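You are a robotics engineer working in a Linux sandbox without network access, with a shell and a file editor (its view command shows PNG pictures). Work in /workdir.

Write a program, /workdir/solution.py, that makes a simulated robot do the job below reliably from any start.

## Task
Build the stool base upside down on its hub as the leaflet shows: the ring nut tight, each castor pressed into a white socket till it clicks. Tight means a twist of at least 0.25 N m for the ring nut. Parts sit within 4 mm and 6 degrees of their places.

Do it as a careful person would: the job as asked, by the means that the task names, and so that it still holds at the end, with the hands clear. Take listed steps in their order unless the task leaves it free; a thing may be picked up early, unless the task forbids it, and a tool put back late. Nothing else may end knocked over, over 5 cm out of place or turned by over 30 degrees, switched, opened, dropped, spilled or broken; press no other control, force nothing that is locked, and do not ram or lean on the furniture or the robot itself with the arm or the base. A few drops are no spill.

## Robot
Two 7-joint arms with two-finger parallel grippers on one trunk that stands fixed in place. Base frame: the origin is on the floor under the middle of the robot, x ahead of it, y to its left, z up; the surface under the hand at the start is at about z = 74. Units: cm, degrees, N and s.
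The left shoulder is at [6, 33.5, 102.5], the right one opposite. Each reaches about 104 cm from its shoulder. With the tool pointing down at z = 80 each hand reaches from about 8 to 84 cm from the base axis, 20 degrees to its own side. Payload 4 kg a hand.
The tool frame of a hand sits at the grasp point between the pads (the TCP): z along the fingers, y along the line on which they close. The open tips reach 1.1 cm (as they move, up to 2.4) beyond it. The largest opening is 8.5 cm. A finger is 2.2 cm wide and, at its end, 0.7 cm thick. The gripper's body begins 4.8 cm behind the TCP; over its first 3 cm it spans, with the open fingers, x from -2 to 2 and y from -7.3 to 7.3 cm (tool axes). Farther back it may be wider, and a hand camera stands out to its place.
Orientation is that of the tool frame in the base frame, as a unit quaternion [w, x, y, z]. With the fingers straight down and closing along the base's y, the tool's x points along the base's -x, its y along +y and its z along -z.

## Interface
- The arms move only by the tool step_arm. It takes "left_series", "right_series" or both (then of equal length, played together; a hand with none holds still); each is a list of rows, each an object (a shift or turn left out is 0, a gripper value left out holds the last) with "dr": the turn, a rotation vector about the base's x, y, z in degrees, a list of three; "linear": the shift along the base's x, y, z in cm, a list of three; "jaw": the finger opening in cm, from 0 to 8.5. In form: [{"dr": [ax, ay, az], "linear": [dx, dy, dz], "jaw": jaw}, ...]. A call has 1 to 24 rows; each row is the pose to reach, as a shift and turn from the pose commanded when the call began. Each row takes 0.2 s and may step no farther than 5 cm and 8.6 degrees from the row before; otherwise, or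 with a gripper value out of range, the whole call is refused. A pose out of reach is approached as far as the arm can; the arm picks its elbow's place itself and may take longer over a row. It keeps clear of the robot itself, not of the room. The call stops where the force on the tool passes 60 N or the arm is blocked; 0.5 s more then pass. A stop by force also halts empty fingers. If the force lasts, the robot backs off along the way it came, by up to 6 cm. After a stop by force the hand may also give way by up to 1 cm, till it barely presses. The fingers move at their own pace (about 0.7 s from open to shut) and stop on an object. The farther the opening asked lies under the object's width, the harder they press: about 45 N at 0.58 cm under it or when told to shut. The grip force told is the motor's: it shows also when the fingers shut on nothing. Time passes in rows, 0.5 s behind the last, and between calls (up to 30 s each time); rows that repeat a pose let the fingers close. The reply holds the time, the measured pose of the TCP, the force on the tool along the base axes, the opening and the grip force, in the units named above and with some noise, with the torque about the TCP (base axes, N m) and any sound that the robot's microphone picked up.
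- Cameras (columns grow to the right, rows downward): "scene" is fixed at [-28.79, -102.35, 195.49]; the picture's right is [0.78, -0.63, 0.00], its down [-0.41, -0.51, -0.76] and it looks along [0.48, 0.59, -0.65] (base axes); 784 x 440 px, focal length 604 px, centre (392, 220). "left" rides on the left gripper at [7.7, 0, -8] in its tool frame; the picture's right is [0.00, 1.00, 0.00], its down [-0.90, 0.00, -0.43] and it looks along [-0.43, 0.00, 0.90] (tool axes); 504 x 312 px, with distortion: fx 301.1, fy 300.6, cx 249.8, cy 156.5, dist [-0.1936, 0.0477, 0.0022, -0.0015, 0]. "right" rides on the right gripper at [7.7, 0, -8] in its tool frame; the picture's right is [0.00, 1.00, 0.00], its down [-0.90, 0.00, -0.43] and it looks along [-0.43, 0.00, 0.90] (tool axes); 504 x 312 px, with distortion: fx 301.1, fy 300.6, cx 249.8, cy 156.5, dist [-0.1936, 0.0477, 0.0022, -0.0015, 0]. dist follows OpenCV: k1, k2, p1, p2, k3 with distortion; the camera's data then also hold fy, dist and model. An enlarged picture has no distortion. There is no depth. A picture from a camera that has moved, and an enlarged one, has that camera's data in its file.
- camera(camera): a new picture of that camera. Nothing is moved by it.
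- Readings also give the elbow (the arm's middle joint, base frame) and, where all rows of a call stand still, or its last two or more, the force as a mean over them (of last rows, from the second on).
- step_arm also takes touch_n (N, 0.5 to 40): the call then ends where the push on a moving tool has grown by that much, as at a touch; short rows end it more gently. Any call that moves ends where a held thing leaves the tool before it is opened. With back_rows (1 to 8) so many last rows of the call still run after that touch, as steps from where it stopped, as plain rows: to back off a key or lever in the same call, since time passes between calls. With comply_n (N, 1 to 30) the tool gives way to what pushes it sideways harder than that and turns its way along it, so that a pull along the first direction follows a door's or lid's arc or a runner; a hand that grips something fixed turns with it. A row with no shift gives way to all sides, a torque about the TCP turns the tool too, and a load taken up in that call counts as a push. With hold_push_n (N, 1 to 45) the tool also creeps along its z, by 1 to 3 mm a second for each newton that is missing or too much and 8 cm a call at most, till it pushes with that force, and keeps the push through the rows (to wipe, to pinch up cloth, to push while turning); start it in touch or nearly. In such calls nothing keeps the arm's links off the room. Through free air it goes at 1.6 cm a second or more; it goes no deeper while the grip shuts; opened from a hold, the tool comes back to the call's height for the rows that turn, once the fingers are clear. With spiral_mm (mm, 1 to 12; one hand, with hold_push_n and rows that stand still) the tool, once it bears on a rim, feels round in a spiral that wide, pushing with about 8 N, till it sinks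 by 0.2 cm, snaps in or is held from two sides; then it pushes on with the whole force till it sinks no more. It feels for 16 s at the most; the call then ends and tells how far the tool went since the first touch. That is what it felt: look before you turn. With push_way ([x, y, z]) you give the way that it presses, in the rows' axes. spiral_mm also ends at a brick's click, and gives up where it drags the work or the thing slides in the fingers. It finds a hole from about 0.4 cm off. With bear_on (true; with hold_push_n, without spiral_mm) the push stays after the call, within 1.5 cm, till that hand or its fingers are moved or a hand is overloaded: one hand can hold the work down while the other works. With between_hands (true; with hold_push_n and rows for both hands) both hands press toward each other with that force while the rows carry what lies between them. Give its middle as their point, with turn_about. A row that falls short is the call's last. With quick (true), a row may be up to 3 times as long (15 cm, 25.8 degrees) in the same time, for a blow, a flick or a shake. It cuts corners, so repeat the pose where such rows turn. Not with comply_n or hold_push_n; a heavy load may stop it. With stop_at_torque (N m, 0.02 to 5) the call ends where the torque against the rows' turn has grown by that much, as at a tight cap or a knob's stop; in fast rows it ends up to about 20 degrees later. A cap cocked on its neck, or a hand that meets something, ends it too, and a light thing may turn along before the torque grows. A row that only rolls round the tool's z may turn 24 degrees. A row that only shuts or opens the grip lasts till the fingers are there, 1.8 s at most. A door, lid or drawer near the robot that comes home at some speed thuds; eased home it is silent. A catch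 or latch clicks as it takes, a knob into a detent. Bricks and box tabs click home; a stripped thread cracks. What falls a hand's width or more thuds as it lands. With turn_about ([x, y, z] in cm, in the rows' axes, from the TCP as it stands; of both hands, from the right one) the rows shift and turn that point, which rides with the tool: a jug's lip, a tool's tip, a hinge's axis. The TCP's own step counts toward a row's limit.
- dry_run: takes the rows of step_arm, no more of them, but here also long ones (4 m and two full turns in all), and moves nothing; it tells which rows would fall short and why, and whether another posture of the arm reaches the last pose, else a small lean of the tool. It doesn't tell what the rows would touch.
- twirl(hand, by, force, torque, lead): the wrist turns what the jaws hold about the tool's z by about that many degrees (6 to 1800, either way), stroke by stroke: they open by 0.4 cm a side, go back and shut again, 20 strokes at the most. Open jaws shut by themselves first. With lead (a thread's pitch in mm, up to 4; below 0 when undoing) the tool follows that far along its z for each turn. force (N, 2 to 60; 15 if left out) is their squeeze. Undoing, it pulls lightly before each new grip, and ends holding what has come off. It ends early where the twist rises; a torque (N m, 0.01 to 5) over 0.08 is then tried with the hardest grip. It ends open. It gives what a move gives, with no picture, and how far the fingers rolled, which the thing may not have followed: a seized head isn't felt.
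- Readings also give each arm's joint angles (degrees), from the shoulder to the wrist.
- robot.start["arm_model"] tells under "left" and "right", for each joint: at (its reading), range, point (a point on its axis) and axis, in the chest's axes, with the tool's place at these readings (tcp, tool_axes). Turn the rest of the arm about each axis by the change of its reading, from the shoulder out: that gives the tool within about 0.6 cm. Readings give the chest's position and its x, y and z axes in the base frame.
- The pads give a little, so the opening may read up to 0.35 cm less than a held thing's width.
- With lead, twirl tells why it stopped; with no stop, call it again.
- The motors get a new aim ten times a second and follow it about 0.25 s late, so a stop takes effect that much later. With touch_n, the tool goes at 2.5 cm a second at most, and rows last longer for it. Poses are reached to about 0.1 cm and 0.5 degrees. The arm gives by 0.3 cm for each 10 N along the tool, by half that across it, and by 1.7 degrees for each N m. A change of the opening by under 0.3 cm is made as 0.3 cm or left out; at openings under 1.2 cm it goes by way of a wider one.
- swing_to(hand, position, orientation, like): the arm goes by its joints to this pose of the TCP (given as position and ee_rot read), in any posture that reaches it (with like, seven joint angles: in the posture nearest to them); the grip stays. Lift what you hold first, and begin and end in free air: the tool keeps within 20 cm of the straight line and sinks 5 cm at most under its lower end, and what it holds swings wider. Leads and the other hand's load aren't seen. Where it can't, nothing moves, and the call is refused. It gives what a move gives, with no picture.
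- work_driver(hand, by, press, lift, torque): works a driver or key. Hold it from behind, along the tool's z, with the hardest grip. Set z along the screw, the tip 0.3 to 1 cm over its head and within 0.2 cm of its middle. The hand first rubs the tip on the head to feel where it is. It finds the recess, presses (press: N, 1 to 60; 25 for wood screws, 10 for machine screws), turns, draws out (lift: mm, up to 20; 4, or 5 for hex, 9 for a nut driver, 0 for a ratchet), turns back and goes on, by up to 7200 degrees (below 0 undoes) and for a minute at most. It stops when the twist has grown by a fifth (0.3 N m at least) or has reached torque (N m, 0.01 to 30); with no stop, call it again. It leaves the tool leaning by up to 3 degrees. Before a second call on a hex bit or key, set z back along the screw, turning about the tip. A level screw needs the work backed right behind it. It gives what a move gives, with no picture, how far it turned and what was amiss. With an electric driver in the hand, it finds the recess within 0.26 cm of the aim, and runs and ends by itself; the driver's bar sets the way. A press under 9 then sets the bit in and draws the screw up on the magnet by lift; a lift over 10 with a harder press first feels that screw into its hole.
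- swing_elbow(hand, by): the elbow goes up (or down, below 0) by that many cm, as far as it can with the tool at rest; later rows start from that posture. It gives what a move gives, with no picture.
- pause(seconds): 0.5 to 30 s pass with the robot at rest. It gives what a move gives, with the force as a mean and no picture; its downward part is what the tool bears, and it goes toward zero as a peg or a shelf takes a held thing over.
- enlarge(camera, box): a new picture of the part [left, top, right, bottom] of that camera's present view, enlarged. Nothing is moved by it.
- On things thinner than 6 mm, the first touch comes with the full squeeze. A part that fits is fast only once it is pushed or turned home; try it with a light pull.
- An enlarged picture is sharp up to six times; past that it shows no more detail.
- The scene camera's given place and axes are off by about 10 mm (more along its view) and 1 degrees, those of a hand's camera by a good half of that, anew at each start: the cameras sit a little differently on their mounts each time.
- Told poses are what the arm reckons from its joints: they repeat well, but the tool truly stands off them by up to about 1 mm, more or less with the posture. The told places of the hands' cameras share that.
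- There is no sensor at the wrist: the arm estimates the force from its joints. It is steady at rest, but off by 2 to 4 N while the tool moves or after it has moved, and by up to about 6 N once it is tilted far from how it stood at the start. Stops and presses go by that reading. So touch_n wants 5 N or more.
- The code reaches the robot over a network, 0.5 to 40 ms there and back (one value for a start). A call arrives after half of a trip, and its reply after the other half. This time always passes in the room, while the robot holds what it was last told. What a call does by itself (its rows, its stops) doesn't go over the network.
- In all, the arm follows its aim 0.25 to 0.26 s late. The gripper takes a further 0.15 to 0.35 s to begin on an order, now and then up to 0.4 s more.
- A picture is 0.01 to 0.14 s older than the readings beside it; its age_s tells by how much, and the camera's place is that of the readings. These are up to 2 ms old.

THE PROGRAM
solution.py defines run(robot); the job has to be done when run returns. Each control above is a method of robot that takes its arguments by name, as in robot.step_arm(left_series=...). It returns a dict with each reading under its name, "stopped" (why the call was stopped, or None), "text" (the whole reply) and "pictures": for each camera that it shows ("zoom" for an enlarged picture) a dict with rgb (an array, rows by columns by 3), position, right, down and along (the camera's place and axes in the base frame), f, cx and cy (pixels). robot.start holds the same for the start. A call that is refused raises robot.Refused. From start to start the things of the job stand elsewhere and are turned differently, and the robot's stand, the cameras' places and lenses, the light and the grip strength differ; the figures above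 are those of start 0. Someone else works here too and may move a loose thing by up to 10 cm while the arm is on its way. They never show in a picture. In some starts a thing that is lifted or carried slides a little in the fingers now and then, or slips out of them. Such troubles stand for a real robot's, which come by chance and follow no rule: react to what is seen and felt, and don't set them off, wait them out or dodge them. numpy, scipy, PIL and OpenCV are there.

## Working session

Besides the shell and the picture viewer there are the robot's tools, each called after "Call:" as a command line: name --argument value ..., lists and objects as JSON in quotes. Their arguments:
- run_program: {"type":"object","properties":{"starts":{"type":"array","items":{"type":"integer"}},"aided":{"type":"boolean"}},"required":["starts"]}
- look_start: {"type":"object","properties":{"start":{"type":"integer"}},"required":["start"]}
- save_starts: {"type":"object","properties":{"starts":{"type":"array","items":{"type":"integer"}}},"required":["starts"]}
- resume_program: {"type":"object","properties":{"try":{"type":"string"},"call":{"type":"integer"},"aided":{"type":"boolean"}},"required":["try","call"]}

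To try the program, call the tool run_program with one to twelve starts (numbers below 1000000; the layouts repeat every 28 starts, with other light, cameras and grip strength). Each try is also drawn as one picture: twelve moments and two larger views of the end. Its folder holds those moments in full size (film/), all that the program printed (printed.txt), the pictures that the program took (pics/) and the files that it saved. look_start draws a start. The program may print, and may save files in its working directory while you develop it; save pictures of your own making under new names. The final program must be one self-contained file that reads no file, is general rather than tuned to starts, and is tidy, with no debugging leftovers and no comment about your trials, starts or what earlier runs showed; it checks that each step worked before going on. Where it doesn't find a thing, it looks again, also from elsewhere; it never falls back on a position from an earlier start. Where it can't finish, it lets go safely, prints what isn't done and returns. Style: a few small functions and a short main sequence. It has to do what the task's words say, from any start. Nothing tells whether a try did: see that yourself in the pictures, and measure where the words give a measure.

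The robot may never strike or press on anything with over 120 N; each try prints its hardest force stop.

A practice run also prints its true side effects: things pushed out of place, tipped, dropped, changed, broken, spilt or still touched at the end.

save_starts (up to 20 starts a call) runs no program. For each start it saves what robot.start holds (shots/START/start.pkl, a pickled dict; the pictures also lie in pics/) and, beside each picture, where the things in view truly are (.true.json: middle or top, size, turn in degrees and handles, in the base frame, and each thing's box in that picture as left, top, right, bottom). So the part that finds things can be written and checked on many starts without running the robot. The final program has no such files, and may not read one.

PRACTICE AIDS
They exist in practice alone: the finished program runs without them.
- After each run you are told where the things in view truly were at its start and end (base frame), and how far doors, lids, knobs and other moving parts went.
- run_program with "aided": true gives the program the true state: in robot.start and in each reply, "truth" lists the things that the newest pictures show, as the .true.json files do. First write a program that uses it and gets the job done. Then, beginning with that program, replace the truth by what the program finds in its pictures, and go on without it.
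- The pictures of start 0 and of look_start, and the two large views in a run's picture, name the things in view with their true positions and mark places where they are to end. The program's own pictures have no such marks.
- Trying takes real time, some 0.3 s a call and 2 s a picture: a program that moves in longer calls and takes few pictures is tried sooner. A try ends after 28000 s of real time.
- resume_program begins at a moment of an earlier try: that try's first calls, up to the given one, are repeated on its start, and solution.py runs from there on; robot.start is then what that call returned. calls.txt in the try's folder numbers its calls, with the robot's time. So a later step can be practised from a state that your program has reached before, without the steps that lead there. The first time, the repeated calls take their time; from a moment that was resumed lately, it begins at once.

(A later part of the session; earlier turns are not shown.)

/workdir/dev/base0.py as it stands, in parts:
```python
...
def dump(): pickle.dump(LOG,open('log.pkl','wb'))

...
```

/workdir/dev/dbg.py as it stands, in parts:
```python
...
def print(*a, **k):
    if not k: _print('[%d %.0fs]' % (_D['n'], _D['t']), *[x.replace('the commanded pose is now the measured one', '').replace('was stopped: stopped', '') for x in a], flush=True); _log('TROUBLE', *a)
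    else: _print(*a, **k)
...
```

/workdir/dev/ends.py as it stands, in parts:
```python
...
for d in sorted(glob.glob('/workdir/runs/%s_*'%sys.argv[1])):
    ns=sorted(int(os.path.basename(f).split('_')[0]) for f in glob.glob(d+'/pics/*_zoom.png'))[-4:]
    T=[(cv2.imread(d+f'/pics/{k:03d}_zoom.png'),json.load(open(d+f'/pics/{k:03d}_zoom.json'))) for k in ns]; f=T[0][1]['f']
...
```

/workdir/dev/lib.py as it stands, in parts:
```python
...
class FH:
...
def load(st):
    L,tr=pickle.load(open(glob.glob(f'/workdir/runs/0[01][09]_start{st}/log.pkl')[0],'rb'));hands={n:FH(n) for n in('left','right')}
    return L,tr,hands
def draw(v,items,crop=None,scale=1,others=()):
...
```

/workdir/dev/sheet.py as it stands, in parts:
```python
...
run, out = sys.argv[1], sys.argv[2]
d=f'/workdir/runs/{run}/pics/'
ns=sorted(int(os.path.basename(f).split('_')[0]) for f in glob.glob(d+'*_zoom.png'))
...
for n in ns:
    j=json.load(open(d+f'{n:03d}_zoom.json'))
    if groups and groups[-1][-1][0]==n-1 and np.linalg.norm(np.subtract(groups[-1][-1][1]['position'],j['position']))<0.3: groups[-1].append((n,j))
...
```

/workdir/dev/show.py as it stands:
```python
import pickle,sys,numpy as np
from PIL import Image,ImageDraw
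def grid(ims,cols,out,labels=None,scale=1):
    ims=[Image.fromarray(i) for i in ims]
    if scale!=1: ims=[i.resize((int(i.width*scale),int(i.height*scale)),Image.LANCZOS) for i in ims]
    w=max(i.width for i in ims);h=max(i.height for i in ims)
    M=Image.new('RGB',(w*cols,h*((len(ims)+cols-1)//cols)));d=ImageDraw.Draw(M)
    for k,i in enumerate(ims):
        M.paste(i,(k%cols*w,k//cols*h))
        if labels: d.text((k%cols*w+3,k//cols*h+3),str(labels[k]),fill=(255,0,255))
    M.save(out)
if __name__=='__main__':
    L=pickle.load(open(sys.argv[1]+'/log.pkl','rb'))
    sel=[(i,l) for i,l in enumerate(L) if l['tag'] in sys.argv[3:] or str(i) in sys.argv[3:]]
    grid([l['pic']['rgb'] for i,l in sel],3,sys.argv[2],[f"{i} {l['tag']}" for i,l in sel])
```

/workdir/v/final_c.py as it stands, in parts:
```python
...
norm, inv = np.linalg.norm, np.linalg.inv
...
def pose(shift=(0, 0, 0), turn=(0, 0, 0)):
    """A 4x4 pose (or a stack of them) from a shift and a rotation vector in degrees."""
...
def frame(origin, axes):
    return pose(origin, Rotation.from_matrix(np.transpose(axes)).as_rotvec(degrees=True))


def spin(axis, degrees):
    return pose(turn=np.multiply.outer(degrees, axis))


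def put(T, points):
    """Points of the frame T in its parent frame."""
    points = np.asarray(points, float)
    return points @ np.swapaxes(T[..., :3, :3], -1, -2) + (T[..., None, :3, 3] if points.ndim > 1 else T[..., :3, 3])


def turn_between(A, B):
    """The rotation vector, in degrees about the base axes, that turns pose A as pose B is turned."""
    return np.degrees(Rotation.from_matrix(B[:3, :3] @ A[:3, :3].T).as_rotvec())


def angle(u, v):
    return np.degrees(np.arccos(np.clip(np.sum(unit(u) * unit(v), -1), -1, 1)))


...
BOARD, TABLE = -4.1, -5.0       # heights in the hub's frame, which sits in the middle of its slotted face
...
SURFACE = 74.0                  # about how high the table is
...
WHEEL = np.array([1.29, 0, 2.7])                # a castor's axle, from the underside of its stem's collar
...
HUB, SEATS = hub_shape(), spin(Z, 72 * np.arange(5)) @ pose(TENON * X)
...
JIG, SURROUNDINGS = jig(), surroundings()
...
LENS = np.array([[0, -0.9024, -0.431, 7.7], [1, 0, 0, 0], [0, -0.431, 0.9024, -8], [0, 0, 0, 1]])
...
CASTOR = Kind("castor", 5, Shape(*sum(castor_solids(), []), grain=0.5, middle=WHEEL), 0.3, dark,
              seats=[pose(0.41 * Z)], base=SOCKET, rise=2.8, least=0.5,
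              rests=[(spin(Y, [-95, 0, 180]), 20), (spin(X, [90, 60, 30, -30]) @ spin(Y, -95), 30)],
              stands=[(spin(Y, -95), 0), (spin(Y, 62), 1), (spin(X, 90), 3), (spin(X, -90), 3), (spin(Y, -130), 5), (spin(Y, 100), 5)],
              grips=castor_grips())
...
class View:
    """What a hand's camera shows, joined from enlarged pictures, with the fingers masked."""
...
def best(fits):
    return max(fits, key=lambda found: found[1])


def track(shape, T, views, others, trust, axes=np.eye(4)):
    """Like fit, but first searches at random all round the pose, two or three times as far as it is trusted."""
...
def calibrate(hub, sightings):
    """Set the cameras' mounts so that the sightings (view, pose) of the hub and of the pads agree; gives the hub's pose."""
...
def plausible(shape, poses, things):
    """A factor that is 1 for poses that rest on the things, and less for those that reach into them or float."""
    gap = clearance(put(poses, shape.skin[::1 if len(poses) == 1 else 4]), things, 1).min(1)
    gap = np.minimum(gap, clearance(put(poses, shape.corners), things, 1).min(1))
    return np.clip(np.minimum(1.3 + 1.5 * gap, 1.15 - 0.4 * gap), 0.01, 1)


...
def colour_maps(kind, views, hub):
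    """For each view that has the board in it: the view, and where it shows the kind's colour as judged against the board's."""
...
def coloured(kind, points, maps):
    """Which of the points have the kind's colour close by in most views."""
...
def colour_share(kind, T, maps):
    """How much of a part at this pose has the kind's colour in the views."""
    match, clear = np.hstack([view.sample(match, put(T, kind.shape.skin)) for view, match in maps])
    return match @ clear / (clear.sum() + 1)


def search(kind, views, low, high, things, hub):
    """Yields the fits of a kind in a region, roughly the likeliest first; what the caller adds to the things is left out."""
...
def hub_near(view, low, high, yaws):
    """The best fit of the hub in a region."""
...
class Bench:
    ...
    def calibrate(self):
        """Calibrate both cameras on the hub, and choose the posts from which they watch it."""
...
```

View /workdir/runs/046_start175/film.png

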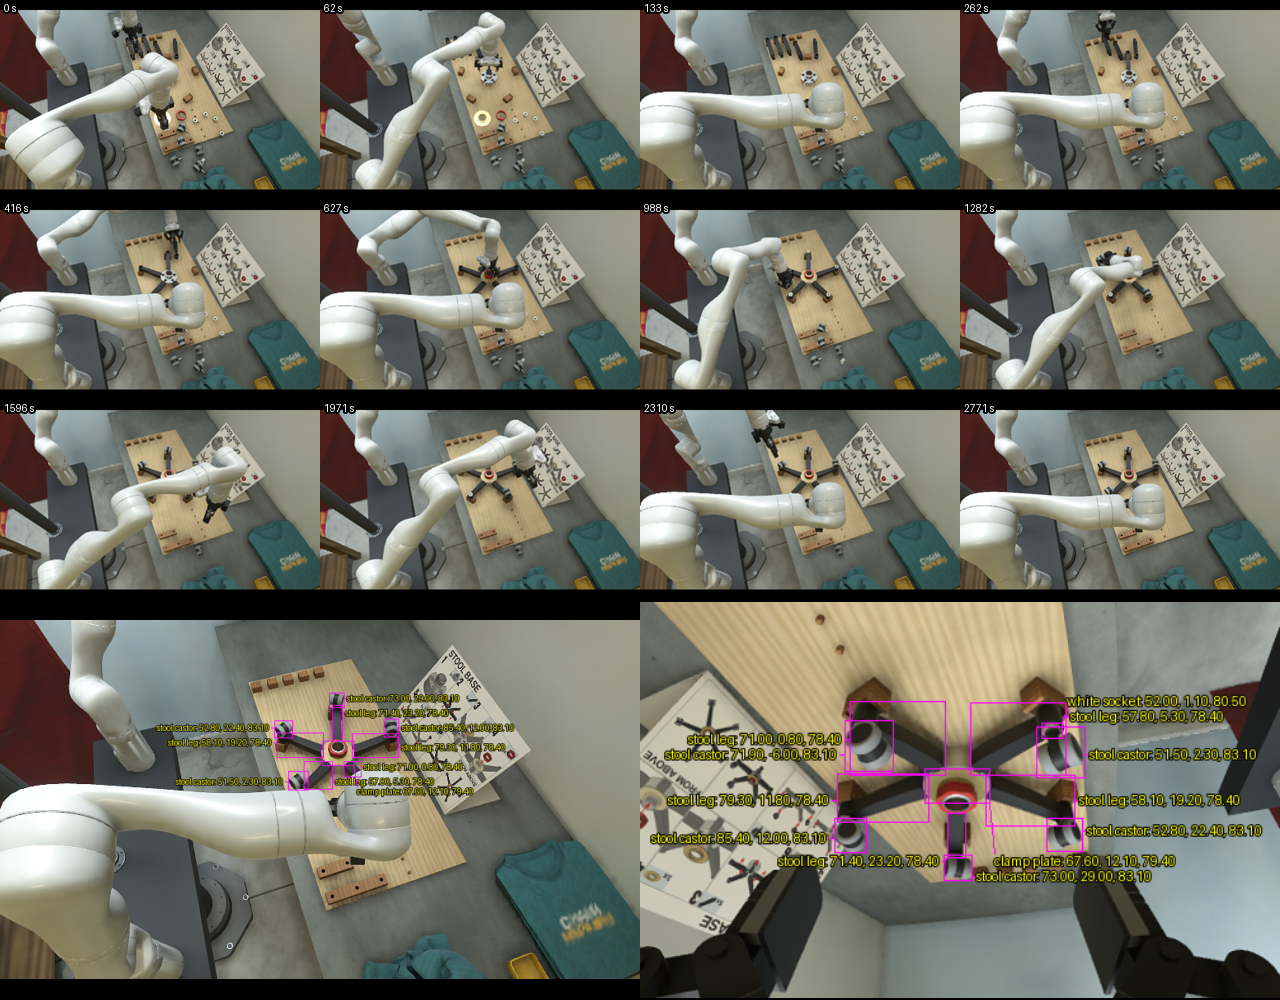

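```bash
cd /workdir; python dev/sheet.py 046_start175 v/a.png 1047 1182 1190 1196 1222 1228 1235 1700 1711; cat dev/t_26.py dev/lib.py | head -120
```

```text
from t_sw import *
b=mkbench('035_start26',102)
legs=b.loose(LEG);L=[l for l in legs if l.pose[2,2]<.6][0];print(L.pose)
for k,(l,s) in enumerate(zip([l for l in legs if l is not L],(0,1,2,3))): l.pose=b.hub@SEATS[s];l.fitted=True
b.parts=[p for p in b.parts if p.kind is LEG]
goals=np.array([b.hub@s for _,s in b.vacancies(LEG)]);print(goals[:,:3,3])
P=b.picks(L,L.pose,False);print(len(P))
for c,h,g in sorted(P,key=lambda p:p[0])[:30]: T=L.pose@g.pose;print('%.1f'%c,h.name,g.pose[:3,3],T[:3,2],T[:3,0])
G=[g for g in LEG.grips if not g.firm];poses=L.pose@np.array([g.pose for g in G])
for h in b.hands:
    e=h.effort(poses)
    for g,T,x in zip(G,poses,e):
        if angle(T[:3,2],-Z)<50 and abs(T[2,1])<.3: print(h.name,g.pose[:3,3],T[:3,2],T[:3,0],'%.1f'%x,'slack %.0f'%h.posture(raised(T[None],HOVER),HOVER)[1][0],'crowd %.1f'%b.crowding(h,L,T,g))
print(b.relay([L],goals))
import sys,pickle,time,glob,os
os.environ['OMP_NUM_THREADS']=os.environ['OPENBLAS_NUM_THREADS']='1'
for f in sorted(glob.glob('/workdir/src/*.py')): exec(compile(open(f).read(),f,'exec'))
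from show import grid
cv2.setNumThreads(1)
np.set_printoptions(precision=2,suppress=True,linewidth=170)
class FH:
    def __init__(s,n): s.name=n;s.mount=np.eye(4);s.white=np.ones(3,np.float32)*255*200;s.gap=8.5
def mkview(l,hands):
    h=hands[l['hand']];p=l['pics'][0];C=pose(p['position'],Rotation.from_matrix(np.transpose([p[k] for k in('right','down','along')])).as_rotvec(degrees=True));h.pose=l['T'] if 'exact' in l else C@inv(LENS);h.gap=l['gap']
    v=View(h,[{**p,'rgb':cv2.imdecode(p['rgb'],1)} for p in l['pics']]);v.tag=l['tag'];return v
def load(st):
    L,tr=pickle.load(open(glob.glob(f'/workdir/runs/0[01][09]_start{st}/log.pkl')[0],'rb'));hands={n:FH(n) for n in('left','right')}
    return L,tr,hands
def draw(v,items,crop=None,scale=1,others=()):
    im=np.clip(v.image**2/255,0,255).astype(np.uint8)
    if scale!=1: im=cv2.resize(im,None,fx=scale,fy=scale,interpolation=cv2.INTER_CUBIC)
    for sh,T,*c in items:
        e=visible_edges(sh,T,v,others)
        for q in v.pixels(put(inv(v.camera)@T,e[:,:3])): cv2.circle(im,tuple(np.round(((q+.5)*scale-.5)*16).astype(int)),11,c[0] if c else (0,255,0),-1,cv2.LINE_AA,4)
    if crop is not None:
        p,r=crop;c=put(inv(v.camera),p);q=(v.pixels(c)+.5)*scale;R=int(r*v.f/c[2]*scale);im=cv2.getRectSubPix(im,(2*R,2*R),tuple(map(float,q)))
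    return im
def box_places(lo,hi,step): return np.stack(np.meshgrid(*[np.arange(a,b+1e-6,step) for a,b in zip(lo,hi)]),-1).reshape(-1,3)
NAMES={'stool leg':'leg','white socket':'socket','clamp plate':'plate','stool castor':'castor'}
def world(st):
    cal=pickle.load(open('/workdir/dev/cal.pkl','rb'));L,tr,hands=load(st)
    for n in hands: hands[n].mount=cal[st][1][n]
    return cal[st][0],[mkview(l,hands) for l in L if l['tag']=='survey'],tr,hands,L
```

View /workdir/v/a.png

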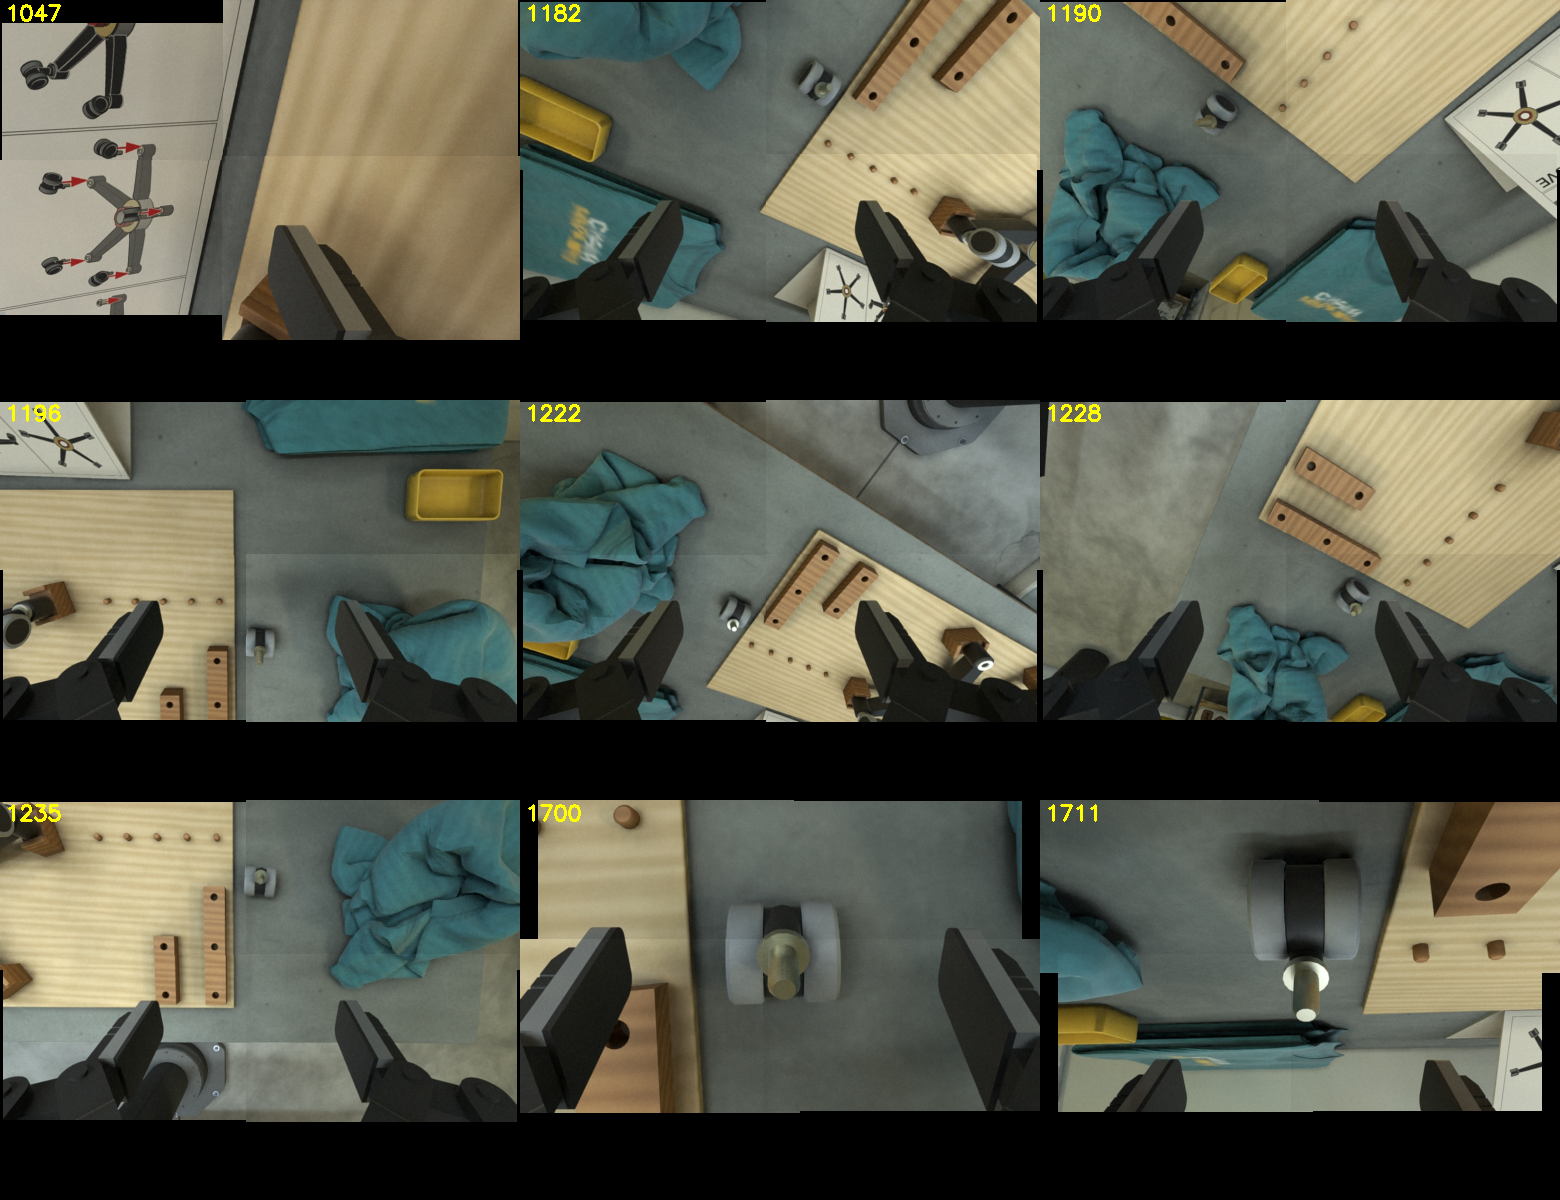

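```bash
cd /workdir && cat dev/t_sw.py; sed -n 1,60p dev/t_23.py; python dev/sheet.py 046_start175 v/b.png list 0 130 | cut -c1-120; cat runs/046_start175/pics/1182_zoom.json; cat dev/ed.py; ls src; cat dev/dbg.py
```

```text
from lib import *
def mkbench(run,n):
    st=int(glob.glob('/workdir/runs/%s*'%run)[0].split('start')[1])
    class R: start=pickle.load(open(f'/workdir/shots/{st if st<36 else st%28}/start.pkl','rb'))
    b=Bench(R);S=pickle.load(open(glob.glob('/workdir/runs/%s*'%run)[0]+'/state%04d.pkl'%n,'rb'));b.set_hub(S['hub'])
    for d in S['parts']:
        kind=next(k for k in KINDS if k.name==d['kind']);p=Part(kind,kind.shape,d['pose']);vars(p).update({k:v for k,v in d.items() if k!='kind'});b.parts.append(p)
    for h,m,post,held in zip(b.hands,S['mounts'],S['posts'],S['held']): h.mount,h.post,h.held=m,post,None if held is None else b.parts[held]
    return b
if __name__=='__main__':
    b=mkbench('016',441)
    s=b.loose(SOCKET)[0];print(s.middle)
    leg=min([l for l in b.fitted(LEG) if l.middle[1]<-5],key=lambda l:-l.middle[0])
    p=b.plan(s,s.pose,leg.pose@pose(BOSS+1.2*Z)@YAWS);h=p.hand
    A=raised(s.pose@p.grip.pose,HOVER);B=raised(p.goal@p.grip.pose,1.7)
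    qa,qb=h.posture(A[None],HOVER)[0][0],h.posture(B[None],2.9)[0][0];print(qa,qb)
    st=h.robot.start;path=frame(st["chest position"],st["chest axes"])@forward(st['arm_model'][h.name],np.linspace(qa,qb,12));print(path[:,:3,3])
from t_sw import *
from vw import getview
ims=[]
for run,n in (('035_start23',117),('035_start51',118)):
    ns=sorted(int(f[-8:-4]) for f in glob.glob(f'../runs/{run}/view*.pkl'))
    for name,vs in (('survey',ns[7:11]),('round',ns[-3:])):
        b=mkbench(run,n)
        T0=pose((47.1,-39.4,b.hub[2,3]+TABLE+1.99))
        views=[getview(run,k) for k in vs]
        for p in b.loose(CASTOR):
            t=time.time();T=with_stem(p.pose,views,b.things(p));print(p.middle,int(angle(p.pose[:3,2],Z)),'->',int(angle(T[:3,2],Z)),turn_between(p.pose,T).round(),'%.1fs'%(time.time()-t));old=p.pose;p.pose=T
            if p.middle[0]<51 and p.middle[1]<-35:
                for v in views[-3:]: ims.append(cv2.resize(draw(v,[(CASTOR.shape,old,(255,0,0)),(CASTOR.shape,T)],(p.middle,6),3),(300,300)))
        things=b.things()
        maps=list(colour_maps(SOCKET,views,b.hub))
        T,s=track(SOCKET.shape,T0,views,things,SOCKET.trust)
        m=put(T,SOCKET.shape.middle)
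        print(run,name,vs,len(maps),'fit',m,'sup %.2f'%s,'plaus',plausible(SOCKET.shape,T[None],things),'coloured',coloured(SOCKET,m[None],maps),'share %.2f'%colour_share(SOCKET,T,maps),'clear',clearance(m[None],things))
        for T1,s1 in islice(search(SOCKET,views,m-(19,19,1.3),m+(19,19,6),things,b.hub),10): 
            if s1>.1: print('   ',put(T1,SOCKET.shape.middle),'%.2f'%s1,int(angle(T1[:3,2],Z)))
grid(ims,4,'../v/a.png',['']*len(ims),1)
6 4 [67.79, 3.03, 117.86] [-0.0881, -0.0029, -0.9962]
13 4 [71.22, 10.71, 106.3] [-0.1327, 0.0501, -0.9899]
20 4 [69.39, 22.42, 104.61] [-0.0675, -0.3683, -0.9273]
27 4 [50.56, 20.01, 99.36] [0.6054, -0.2878, -0.7421]
36 4 [71.24, 13.3, 106.28] [-0.1315, -0.0491, -0.9901]
44 4 [62.5, -1.95, 102.38] [0.1777, 0.4931, -0.8517]
52 4 [50.64, 4.13, 99.37] [0.6031, 0.2788, -0.7473]
61 4 [43.42, -28.88, 112.24] [0.4515, 0.2055, -0.8683]
68 4 [58.26, -4.34, 112.29] [0.1701, -0.4699, -0.8663]
75 4 [70.15, -30.01, 117.72] [-0.0924, 0.0005, -0.9958]
81 4 [70.2, -5.09, 117.72] [-0.0938, 0.0009, -0.9956]
89 4 [43.39, 52.93, 112.39] [0.4484, -0.2105, -0.8687]
96 4 [58.26, 28.24, 112.31] [0.1644, 0.4711, -0.8666]
102 4 [70.05, 53.98, 117.78] [-0.0892, 0.0006, -0.9961]
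109 4 [70.07, 29.01, 117.78] [-0.0879, 0.0001, -0.9961]
116 1 [52.95, 57.01, 112.52] [0.2533, -0.7876, -0.5616]
118 1 [52.98, -32.95, 112.42] [0.2561, 0.7854, -0.5634]
123 4 [50.08, 32.04, 93.09] [-0.0028, 0.4274, -0.9041]
128 1 [52.97, -32.96, 112.42] [0.2562, 0.7854, -0.5634]
{"position": [63.25, -45.47, 107.71], "right": [-0.5017, 0.8651, -0.0017], "down": [0.7488, 0.4352, 0.5], "along": [0.4332, 0.2496, -0.866], "f": 470.9, "cx": 476.3, "cy": 300.1, "age_s": 0.033}def edit(p, *pairs):
    s=open(p).read()
    for a,b in pairs:
        if isinstance(a,tuple):
            i=s.index(a[0]); j=s.index(a[1],i) if a[1] else len(s); s=s[:i]+b+s[j:]
        else:
            assert s.count(a)==1,(p,a,s.count(a)); s=s.replace(a,b)
    open(p,'w').write(s)
10_geom.py
20_parts.py
30_arm.py
35_kinds.py
40_view.py
45_find.py
50_hand.py
60_bench.py
70_job.py


# ======== development aids (not part of the final program)
import time as _time, sys as _sys, traceback as _tb, pickle as _pk
np.set_printoptions(precision=2, suppress=True, linewidth=200)
_CAP = 6000
_D = dict(n=0, t=0.0, t0=_time.time(), pic=0)
def _say(*a): print('[%d %.0fs %.0f]' % (_D['n'], _D['t'], _time.time() - _D['t0']), *a, flush=True)
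def _nm(shape): return next((k.name for k in KINDS if k.shape is shape), 'hub' if shape is HUB else 'wheels' if shape is WHEELS else 'other')
def _ps(T): return '%s r%s' % (T[:3, 3], turn_between(pose(), T).round(1))
_LOG = open('log.txt', 'w')
def _log(*a): print('[%d %.0fs %.0f]' % (_D['n'], _D['t'], _time.time() - _D['t0']), *a, file=_LOG, flush=True)
_call = Hand.call
def _dcall(self, control, **k):
    if _time.time() - _D['t0'] > _CAP or _D['t'] > 3600: raise KeyboardInterrupt('cap')
    try: r = _call(self, control, **k)
    except Trouble as e: _log('REFUSED', self.joints.round(), np.round(k.get('like', 0)), bool(self.held)); raise
    _D['n'] += 1; _D['t'] = r.get('time_s', _D['t'])
    if _sys._getframe(2).f_code.co_name == 'press': _D['F'] = _D.get('F', 0) + 1
    if control not in ('enlarge', 'pause'):
        o = {a: b for a, b in k.items() if not a.endswith('series') and a not in ('position', 'orientation', 'like', 'hand')}
        rows = k.get(self.name + '_series', [])
        extra = [l for l in r['text'].split('\n') if l.strip() and ('click' in l or not l.startswith(('left_', 'right_', 'chest', 'time_s', 'stops so', 'stopped'))) and 'joints allow' not in l] + [str(r['stopped'] or '')[:150]]
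        _log(self.name[0], control[:5], len(rows), {a: np.round(b, 2).tolist() for a, b in rows[-1].items()} if rows else '', o or '', '->', self.pose[:3, 3], 'g', self.gap, 'F', self.force, 'q', self.joints.round().astype(int) if control == 'swing_to' else '', ' | '.join(extra)[:500])
    return r
Hand.call = _dcall
_vinit = View.__init__
def _dvinit(self, hand, tiles):
    _vinit(self, hand, tiles); _D['n'] += len(tiles); self.n = _D['n']
    _pk.dump(dict(hand=hand.name, pose=hand.pose, gap=hand.gap, mount=hand.mount, tiles=[{**t, 'rgb': cv2.imencode('.jpg', t['rgb'], [1, 96])[1]} for t in tiles]), open('view%04d.pkl' % self.n, 'wb'))
View.__init__ = _dvinit
_FITS = open('fits.pkl', 'wb')
def _logfit(_fit):
  def f(shape, T, views, others=(), *a, **k):
    R, s = _fit(shape, T, views, others, *a, **k)
    fr = _sys._getframe(1)
    while fr.f_code.co_name in ('<listcomp>', '<genexpr>', 'best'): fr = fr.f_back
    who = fr.f_code.co_name
    if who not in ('polish', 'pads_seen', 'track'):
        _log('  ' + _fit.__name__, who, _nm(shape), [v.n for v in views], 'sup %.2f' % s, 'moved', put(R, shape.middle) - put(T, shape.middle), turn_between(T, R).round(1))
        _pk.dump(dict(n=_D['n'], who=who, name=_nm(shape), T0=T, T=R, sup=s, views=[(v.n, v.camera) for v in views], args=(a, k),
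                      others=[(_nm(o), P) for o, P in others or ()]), _FITS); _FITS.flush()
    return R, s
  return f
fit, track = _logfit(fit), _logfit(track)
def _wrap(cls, name, after):
    f = getattr(cls, name) if cls else globals()[name]
    def g(*a, **k):
        t = _time.time(); r = f(*a, **k); after(r, _time.time() - t, *a, **k); return r
    setattr(cls, name, g) if cls else globals().__setitem__(name, g)
def _state(b): 
    _pk.dump(dict(hub=b.hub, mounts=[h.mount for h in b.hands], drifts=[h.drift for h in b.hands], posts=[h.post for h in b.hands], held=[b.parts.index(h.held) if h.held else None for h in b.hands],
                  parts=[{**{a: v for a, v in vars(p).items() if a not in ('kind', 'shape')}, 'kind': p.kind.name} for p in b.parts]), open('state%04d.pkl' % _D['n'], 'wb'))
_wrap(Bench, 'survey', lambda r, t, b: (_say('survey', _ps(b.hub), [len(b.loose(k)) for k in KINDS], 'drift', *[h.drift[:3, 3] for h in b.hands]), _state(b)))
_wrap(Bench, 'spot', lambda r, t, b, kind, *a: _log('spot', kind.name, '%.0fs' % t, [(p.middle, int(angle(p.pose[:3, 2], Z))) for p in b.loose(kind)]))
_wrap(Bench, 'plan', lambda r, t, b, part, start, goals: _sys._getframe(2).f_code.co_name == 'fetch' and _log('plan', part.kind.name, part.middle, len(goals), '%.1fs' % t, r and ('%.1f' % r.cost, r.hand.name, r.goal[:3, 3], 'lean %.0f %.0f' % tuple(angle((P @ r.grip.pose)[:3, 2], -Z) for P in (part.pose, r.goal)))))
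_wrap(Bench, 'set_aside', lambda r, t, b, part, *a: (_log('aside', part.kind.name, r, part.middle), _D.__setitem__('aside', _D.get('aside', '') + part.kind.name[0] * bool(r))))
_wrap(Bench, 'look_for', lambda r, t, b, kind, near: _say('look_for', kind.name, near))
_wrap(Bench, 'line_up', lambda r, t, b, hand, *a: (_log('lined up', hand.held.kind.name, _ps(r)), _state(b)))
_wrap(Bench, 'let_go', lambda r, t, b, hand: _state(b))
_wrap(None, 'press', lambda r, t, hand: _log('press', _D['F']))
_wrap(None, 'with_stem', lambda r, t, T, *a: _log('  stem', turn_between(T, r).round()))
_wrap(None, 'lower', lambda r, t, hand, *a, **k: (_say if r > (0.8 if hand.held.kind is CASTOR else 0.35) else _log)('lower', hand.held.kind.name, hand.name[0], '%.2f' % r, hand.force))
_fetch = Bench.fetch
def _dfetch(b, *a): _state(b); _log('FETCH', a[0].name); return _fetch(b, *a)
Bench.fetch = _dfetch
_print = print
def print(*a, **k):
    if not k: _print('[%d %.0fs]' % (_D['n'], _D['t']), *[x.replace('the commanded pose is now the measured one', '').replace('was stopped: stopped', '') for x in a], flush=True); _log('TROUBLE', *a)
    else: _print(*a, **k)
_BENCH = []
_binit = Bench.__init__
def _dbinit(b, robot):
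    _BENCH.append(b)
    if robot.start.get('time_s', 0) > 0:
        folder, n = open('/workdir/dev/resume.txt').read().split()
        robot.start = {**_pk.load(open('/workdir/shots/%s/start.pkl' % folder.split('start')[1], 'rb')), **{k: v for k, v in robot.start.items() if k != 'pictures'}}
        _binit(b, robot); S = _pk.load(open('/workdir/runs/%s/state%04d.pkl' % (folder, int(n)), 'rb')); b.set_hub(S['hub']); _D['n'] = int(n)
        for d in S['parts']:
            kind = next(k for k in KINDS if k.name == d['kind']); p = Part(kind, kind.shape, d['pose']); vars(p).update({k: v for k, v in d.items() if k != 'kind'}); b.parts.append(p)
        for h, m, post, held in zip(b.hands, S['mounts'], S['posts'], S['held']): h.mount, h.post, h.held = m, post, None if held is None else b.parts[held]
        for h, drift in zip(b.hands, S['drifts']): h.drift = drift
        Bench.survey = lambda b: None
    else: _binit(b, robot)
Bench.__init__ = _dbinit
_run = run
def run(robot):
    try: _run(robot)
    except BaseException: print(' '.join('%s:%d' % (f.name, f.lineno) for f in _tb.extract_tb(_sys.exc_info()[2])), repr(_sys.exc_info()[1]))
    _say('end', [len(_BENCH[0].fitted(k)) for k in KINDS], 'aside', _D.get('aside'), 'presses', _D.get('F')); _state(_BENCH[0]); import resource; _log('cpu', resource.getrusage(0)[:3])
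```

```bash
cd /workdir/dev && cat > replay.py <<'E'
"""views of a run without debug logs, rebuilt from its pics"""
from lib import *
import json
def groups(run):
    d=f'/workdir/runs/{run}/pics/'
    ns=sorted(int(os.path.basename(f).split('_')[0]) for f in glob.glob(d+'*_zoom.png'));G={};last=None
    for n in ns:
        j=json.load(open(d+f'{n:03d}_zoom.json'))
        if last is not None and G[last][-1][0]==n-1 and norm(np.subtract(G[last][-1][1]['position'],j['position']))<0.3: G[last].append((n,j))
        else: G[n]=[(n,j)];last=n
    return G
def rview(run,G,n,hand,gap=8.5):
    tiles=[{**j,'rgb':cv2.imread(f'/workdir/runs/{run}/pics/{k:03d}_zoom.png')[...,::-1].copy()} for k,j in G[n]]
    p=tiles[0];hand.pose=frame(p['position'],[p[k] for k in('right','down','along')])@inv(LENS);hand.gap=gap
    v=View(hand,tiles);v.n=n;return v
def recal(run):
    f=f'/workdir/runs/{run}/cal.pkl';G=groups(run);H={n:FH(n) for n in('left','right')};ns=list(G)
    if not os.path.exists(f):
        T,s=hub_near(rview(run,G,ns[0],H['left']),(45,-35,SURFACE-TABLE-0.9),(90,35,SURFACE-TABLE+1),np.arange(-36,36,8))
        hub=pose(T[:3,3],turn_between(pose(),T)*Z);at=hub[:3,3];S=[]
        for k,n in enumerate(ns[1:7]):
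            v=rview(run,G,n,H['left' if k<3 else 'right']);T,s=hub_near(v,at-1.8,at+1.9,turn_between(pose(),hub)[2:]);S+=[(v,T)]*(s>.66)
        hub=calibrate(hub,S);pickle.dump((hub,{n:h.mount for n,h in H.items()}),open(f,'wb'))
    hub,M=pickle.load(open(f,'rb'))
    for n in H: H[n].mount=M[n]
    return G,H,hub
def fixed(hub): return [(shape,hub@T) for shape,T in JIG]+[(HUB,hub)]
E
cat > t_175.py <<'E'
from replay import *
run='046_start175';G,H,hub=recal(run);print(hub[:3,3]);things=fixed(hub)
m=np.array([66.0,-35.8,76.0]);ims=[]
for ns in ((61,68,75),(1182,1190,1196),(1222,1228,1235),(1421,1429,1435),(1461,1467,1473)):
    V=[rview(run,G,n,H['right']) for n in ns];maps=list(colour_maps(CASTOR,V,hub))
    t=time.time()
    R=list(islice(search(CASTOR,V,m-(3,3,0),m+(3,3,3),things,hub),4))
    print(ns,len(maps),coloured(CASTOR,m[None],maps),[(put(T,WHEEL),int(angle(T[:3,2],Z)),round(s,2),round(colour_share(CASTOR,T,maps),2)) for T,s in R],'%.0fs'%(time.time()-t))
    best_=best(track(CASTOR.shape,pose(m)@spin(Z,180)@spin(Y,a)@pose(-WHEEL),V,things,CASTOR.trust) for a in range(0,360,15))
    T,s=best_;print('   best track',put(T,WHEEL),int(angle(T[:3,2],Z)),'%.2f'%s,'plaus',plausible(CASTOR.shape,T[None],things),'share %.2f'%colour_share(CASTOR,T,maps))
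    for v in V: ims.append(cv2.resize(draw(v,[(CASTOR.shape,T)]+[(CASTOR.shape,R[0][0],(255,0,0))]*bool(R) if R else [(CASTOR.shape,T)],(m,6),3),(260,260)))
grid(ims,6,'../v/a.png',['']*len(ims),1)
E
python t_175.py
```

```text
[67.42 12.03 78.91]
(61, 68, 75) 3 [ True] [(array([ 67.02, -37.01,  75.92]), 162, np.float64(0.48), np.float32(0.62)), (array([ 66.85, -36.99,  75.71]), 165, np.float64(0.4), np.float32(0.62)), (array([ 66.06, -35.  ,  78.16]), 143, np.float64(0.33), np.float32(0.72)), (array([ 67.  , -35.2 ,  76.21]), 146, np.float64(0.36), np.float32(0.72))] 4s
   best track [ 67.01 -36.82  75.94] 29 0.51 plaus [0.01] share 0.68
(1182, 1190, 1196) 3 [ True] [(array([ 66.96, -36.98,  76.  ]), 159, np.float64(0.55), np.float32(0.64)), (array([ 66.93, -36.47,  76.89]), 83, np.float64(0.34), np.float32(0.74)), (array([ 66.07, -35.52,  78.08]), 8, np.float64(0.26), np.float32(0.67)), (array([ 66.94, -37.01,  76.01]), 159, np.float64(0.5), np.float32(0.63))] 3s
   best track [ 66.78 -35.66  75.9 ] 1 0.42 plaus [0.01] share 0.77
(1222, 1228, 1235) 3 [ True] [(array([ 67.05, -36.93,  75.79]), 143, np.float64(0.56), np.float32(0.63)), (array([ 66.22, -36.35,  76.78]), 101, np.float64(0.34), np.float32(0.67)), (array([ 66.98, -36.81,  75.94]), 139, np.float64(0.53), np.float32(0.63)), (array([ 66.99, -35.55,  75.83]), 67, np.float64(0.38), np.float32(0.72))] 4s
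   best track [ 66.91 -36.81  75.98] 11 0.61 plaus [0.01] share 0.62
(1421, 1429, 1435) 3 [ True] [(array([ 66.98, -37.  ,  76.05]), 159, np.float64(0.53), np.float32(0.62)), (array([ 66.88, -35.38,  75.91]), 168, np.float64(0.34), np.float32(0.72)), (array([ 63.74, -34.45,  78.46]), 91, np.float64(0.29), np.float32(0.67)), (array([ 66.97, -37.  ,  76.08]), 158, np.float64(0.51), np.float32(0.64))] 4s
   best track [ 66.84 -35.69  76.05] 59 0.44 plaus [0.01] share 0.74
(1461, 1467, 1473) 3 [ True] [(array([ 67. , -36.8,  75.9]), 140, np.float64(0.57), np.float32(0.65)), (array([ 66.98, -36.8 ,  75.93]), 173, np.float64(0.56), np.float32(0.61)), (array([ 66.9 , -36.84,  76.05]), 172, np.float64(0.52), np.float32(0.6)), (array([ 66.79, -36.63,  76.52]), 106, np.float64(0.35), np.float32(0.65))] 3s
   best track [ 66.96 -36.81  75.94] 60 0.62 plaus [0.01] share 0.69
```

View /workdir/v/a.png

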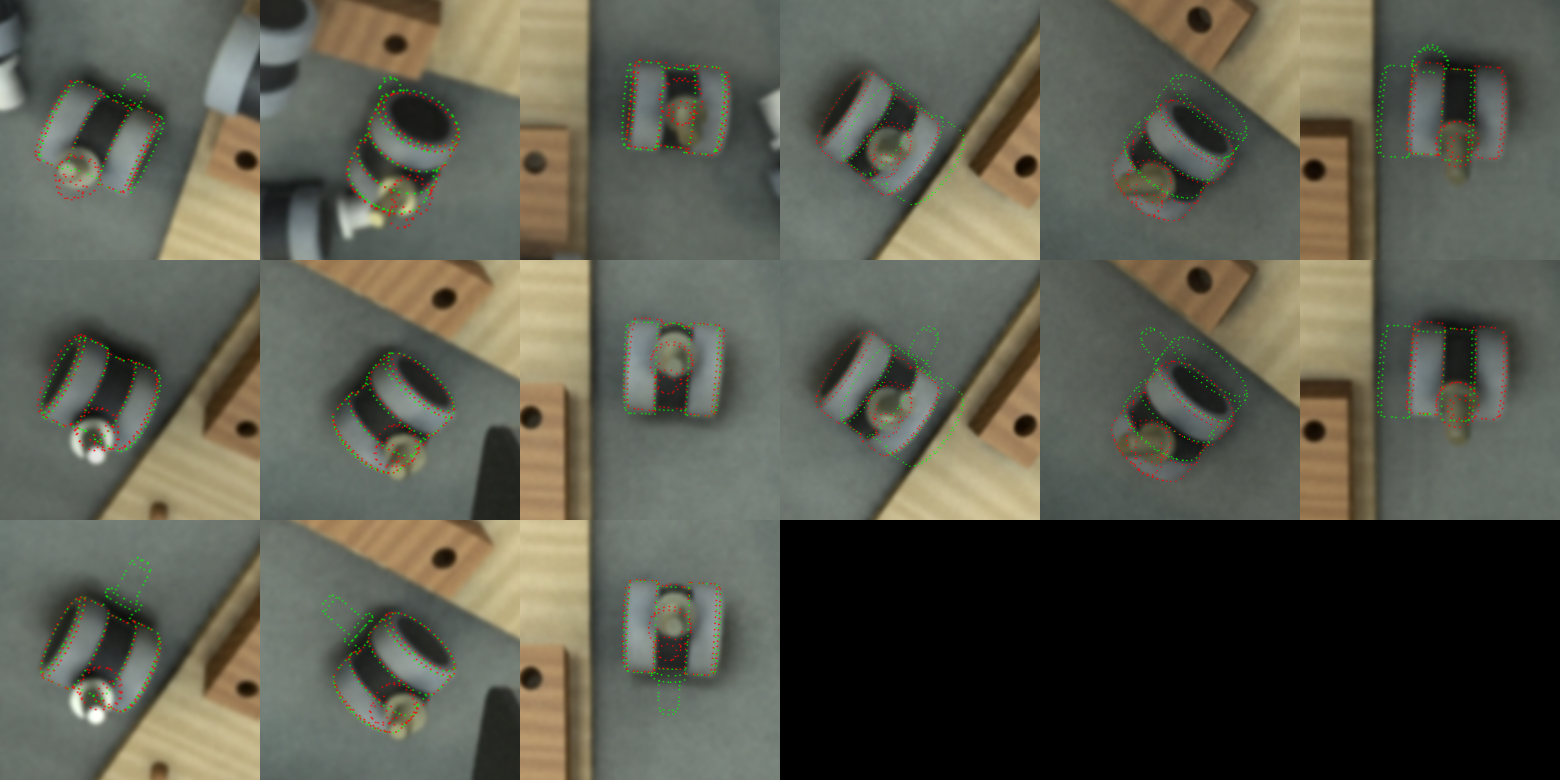

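```bash
cd /workdir/dev && cat > t_175b.py <<'E'
from replay import *
run='046_start175';G,H,hub=recal(run);things0=fixed(hub)
m=np.array([67,-36.9,76.0])
for ns,sp in (((1182,1190,1196),(12,-48)),((1222,1228,1235),(-12,-48)),((1421,1429,1435),(12,-48)),((1461,1467,1473),(-12,-48)),((1641,1648,1654),(12,-48)),((1681,1687,1693),(-12,-48)),((1100,1108,1116),(12,-24)),((1164,1170,1176),(-12,-24))):
    V=[rview(run,G,n,H['right']) for n in ns];spot=put(hub,(*sp,BOARD));t=time.time();things=list(things0)
    R=list(islice(search(CASTOR,V,spot-(19,19,0),spot+(19,19,7.5),things,hub),16))
    print(ns,'%.0fs'%(time.time()-t),' '.join(('*' if norm(put(T,WHEEL)-m)<1.5 else '')+'(%.0f,%.0f,%.0f):%.2f'%(*put(T,WHEEL),s) for T,s in R),flush=True)
E
python t_175b.py
```

```text
(1182, 1190, 1196) 6s *(67,-37,76):0.50 (64,-32,78):0.09 (89,-16,80):0.20 (96,-50,76):0.13 (92,-43,79):0.18 (98,-18,78):0.20 (67,-34,76):0.13 (94,-43,79):0.18 (63,-51,76):0.45 (89,-16,80):0.25 (93,-50,76):0.19 (88,-31,75):0.00 (72,-49,78):0.32 (91,-16,77):0.26 (89,-16,80):0.20 (96,-50,77):0.25
(1222, 1228, 1235) 11s *(67,-37,76):0.53 (66,-36,77):0.30 (58,-31,78):0.18 *(67,-37,76):0.54 (66,-33,78):0.22 (42,-23,77):0.14 (67,-49,76):0.30 (46,-24,77):0.16 (60,-35,78):0.22 *(66,-36,77):0.28 (74,-36,76):0.20 (48,-26,82):0.22 (39,-31,79):0.15 (71,-33,78):0.19 (40,-19,77):0.17 *(67,-37,76):0.53
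(1421, 1429, 1435) 6s *(67,-37,76):0.51 (68,-49,79):0.21 (63,-51,77):0.40 (96,-47,76):0.19 (97,-17,77):0.26 (89,-16,80):0.21 (92,-44,79):0.19 (67,-34,76):0.28 (96,-50,76):0.20 (88,-31,75):0.00 (91,-19,81):0.20 (92,-50,77):0.18 (94,-51,79):0.18 (96,-43,77):0.21 (91,-16,77):0.28 (93,-55,77):0.27
(1461, 1467, 1473) 11s *(67,-37,76):0.46 (61,-31,78):0.00 (58,-31,78):0.12 (59,-31,78):0.12 (65,-33,78):0.28 *(67,-37,76):0.54 (66,-36,78):0.29 (67,-50,75):0.00 *(67,-37,76):0.44 (72,-32,78):0.19 (46,-24,76):0.16 (69,-33,78):0.21 (67,-48,78):0.21 (50,-31,75):0.00 (46,-24,77):0.17 *(67,-37,76):0.55
(1641, 1648, 1654) 7s *(67,-37,76):0.51 (63,-51,76):0.45 (67,-34,76):0.19 (92,-17,80):0.21 (96,-43,77):0.22 (93,-51,76):0.22 (98,-18,78):0.21 (92,-43,79):0.18 (89,-16,80):0.24 (91,-16,77):0.24 (92,-49,79):0.19 (94,-42,79):0.16 (93,-43,80):0.16 (93,-50,80):0.17 (93,-53,77):0.24 (96,-50,76):0.19
(1681, 1687, 1693) 10s *(67,-37,76):0.54 (50,-31,75):0.00 (59,-31,78):0.04 (43,-18,84):0.17 (66,-34,78):0.30 *(67,-37,76):0.54 *(67,-37,76):0.51 (54,-31,78):0.00 (66,-35,78):0.29 (43,-18,83):0.17 (66,-33,78):0.20 (40,-18,76):0.14 (66,-48,80):0.26 (46,-24,76):0.06 (71,-33,78):0.18 *(66,-37,76):0.40
(1100, 1108, 1116) 7s (95,1,79):0.29 (72,-6,84):0.57 (94,-8,78):0.24 (70,4,78):0.25 (92,6,77):0.34 (96,-15,77):0.31 (87,2,78):0.32 (94,-12,77):0.33 (88,-4,83):0.25 (90,4,78):0.25 (95,1,79):0.26 (98,-19,78):0.19 (62,5,86):0.21 (91,-0,79):0.26 (96,-15,77):0.27 (91,0,79):0.25
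(1164, 1170, 1176) 10s (72,-6,84):0.39 (52,1,76):0.01 (75,-4,82):0.32 (72,-6,85):0.40 (72,-8,84):0.25 (72,-6,84):0.40 (70,-0,79):0.29 (70,5,77):0.25 (70,-3,80):0.24 (71,0,77):0.24 (50,-30,77):0.21 (71,-6,85):0.32 (52,2,77):0.00 (49,-29,80):0.24 (47,-24,78):0.20 (52,2,77):0.00
```

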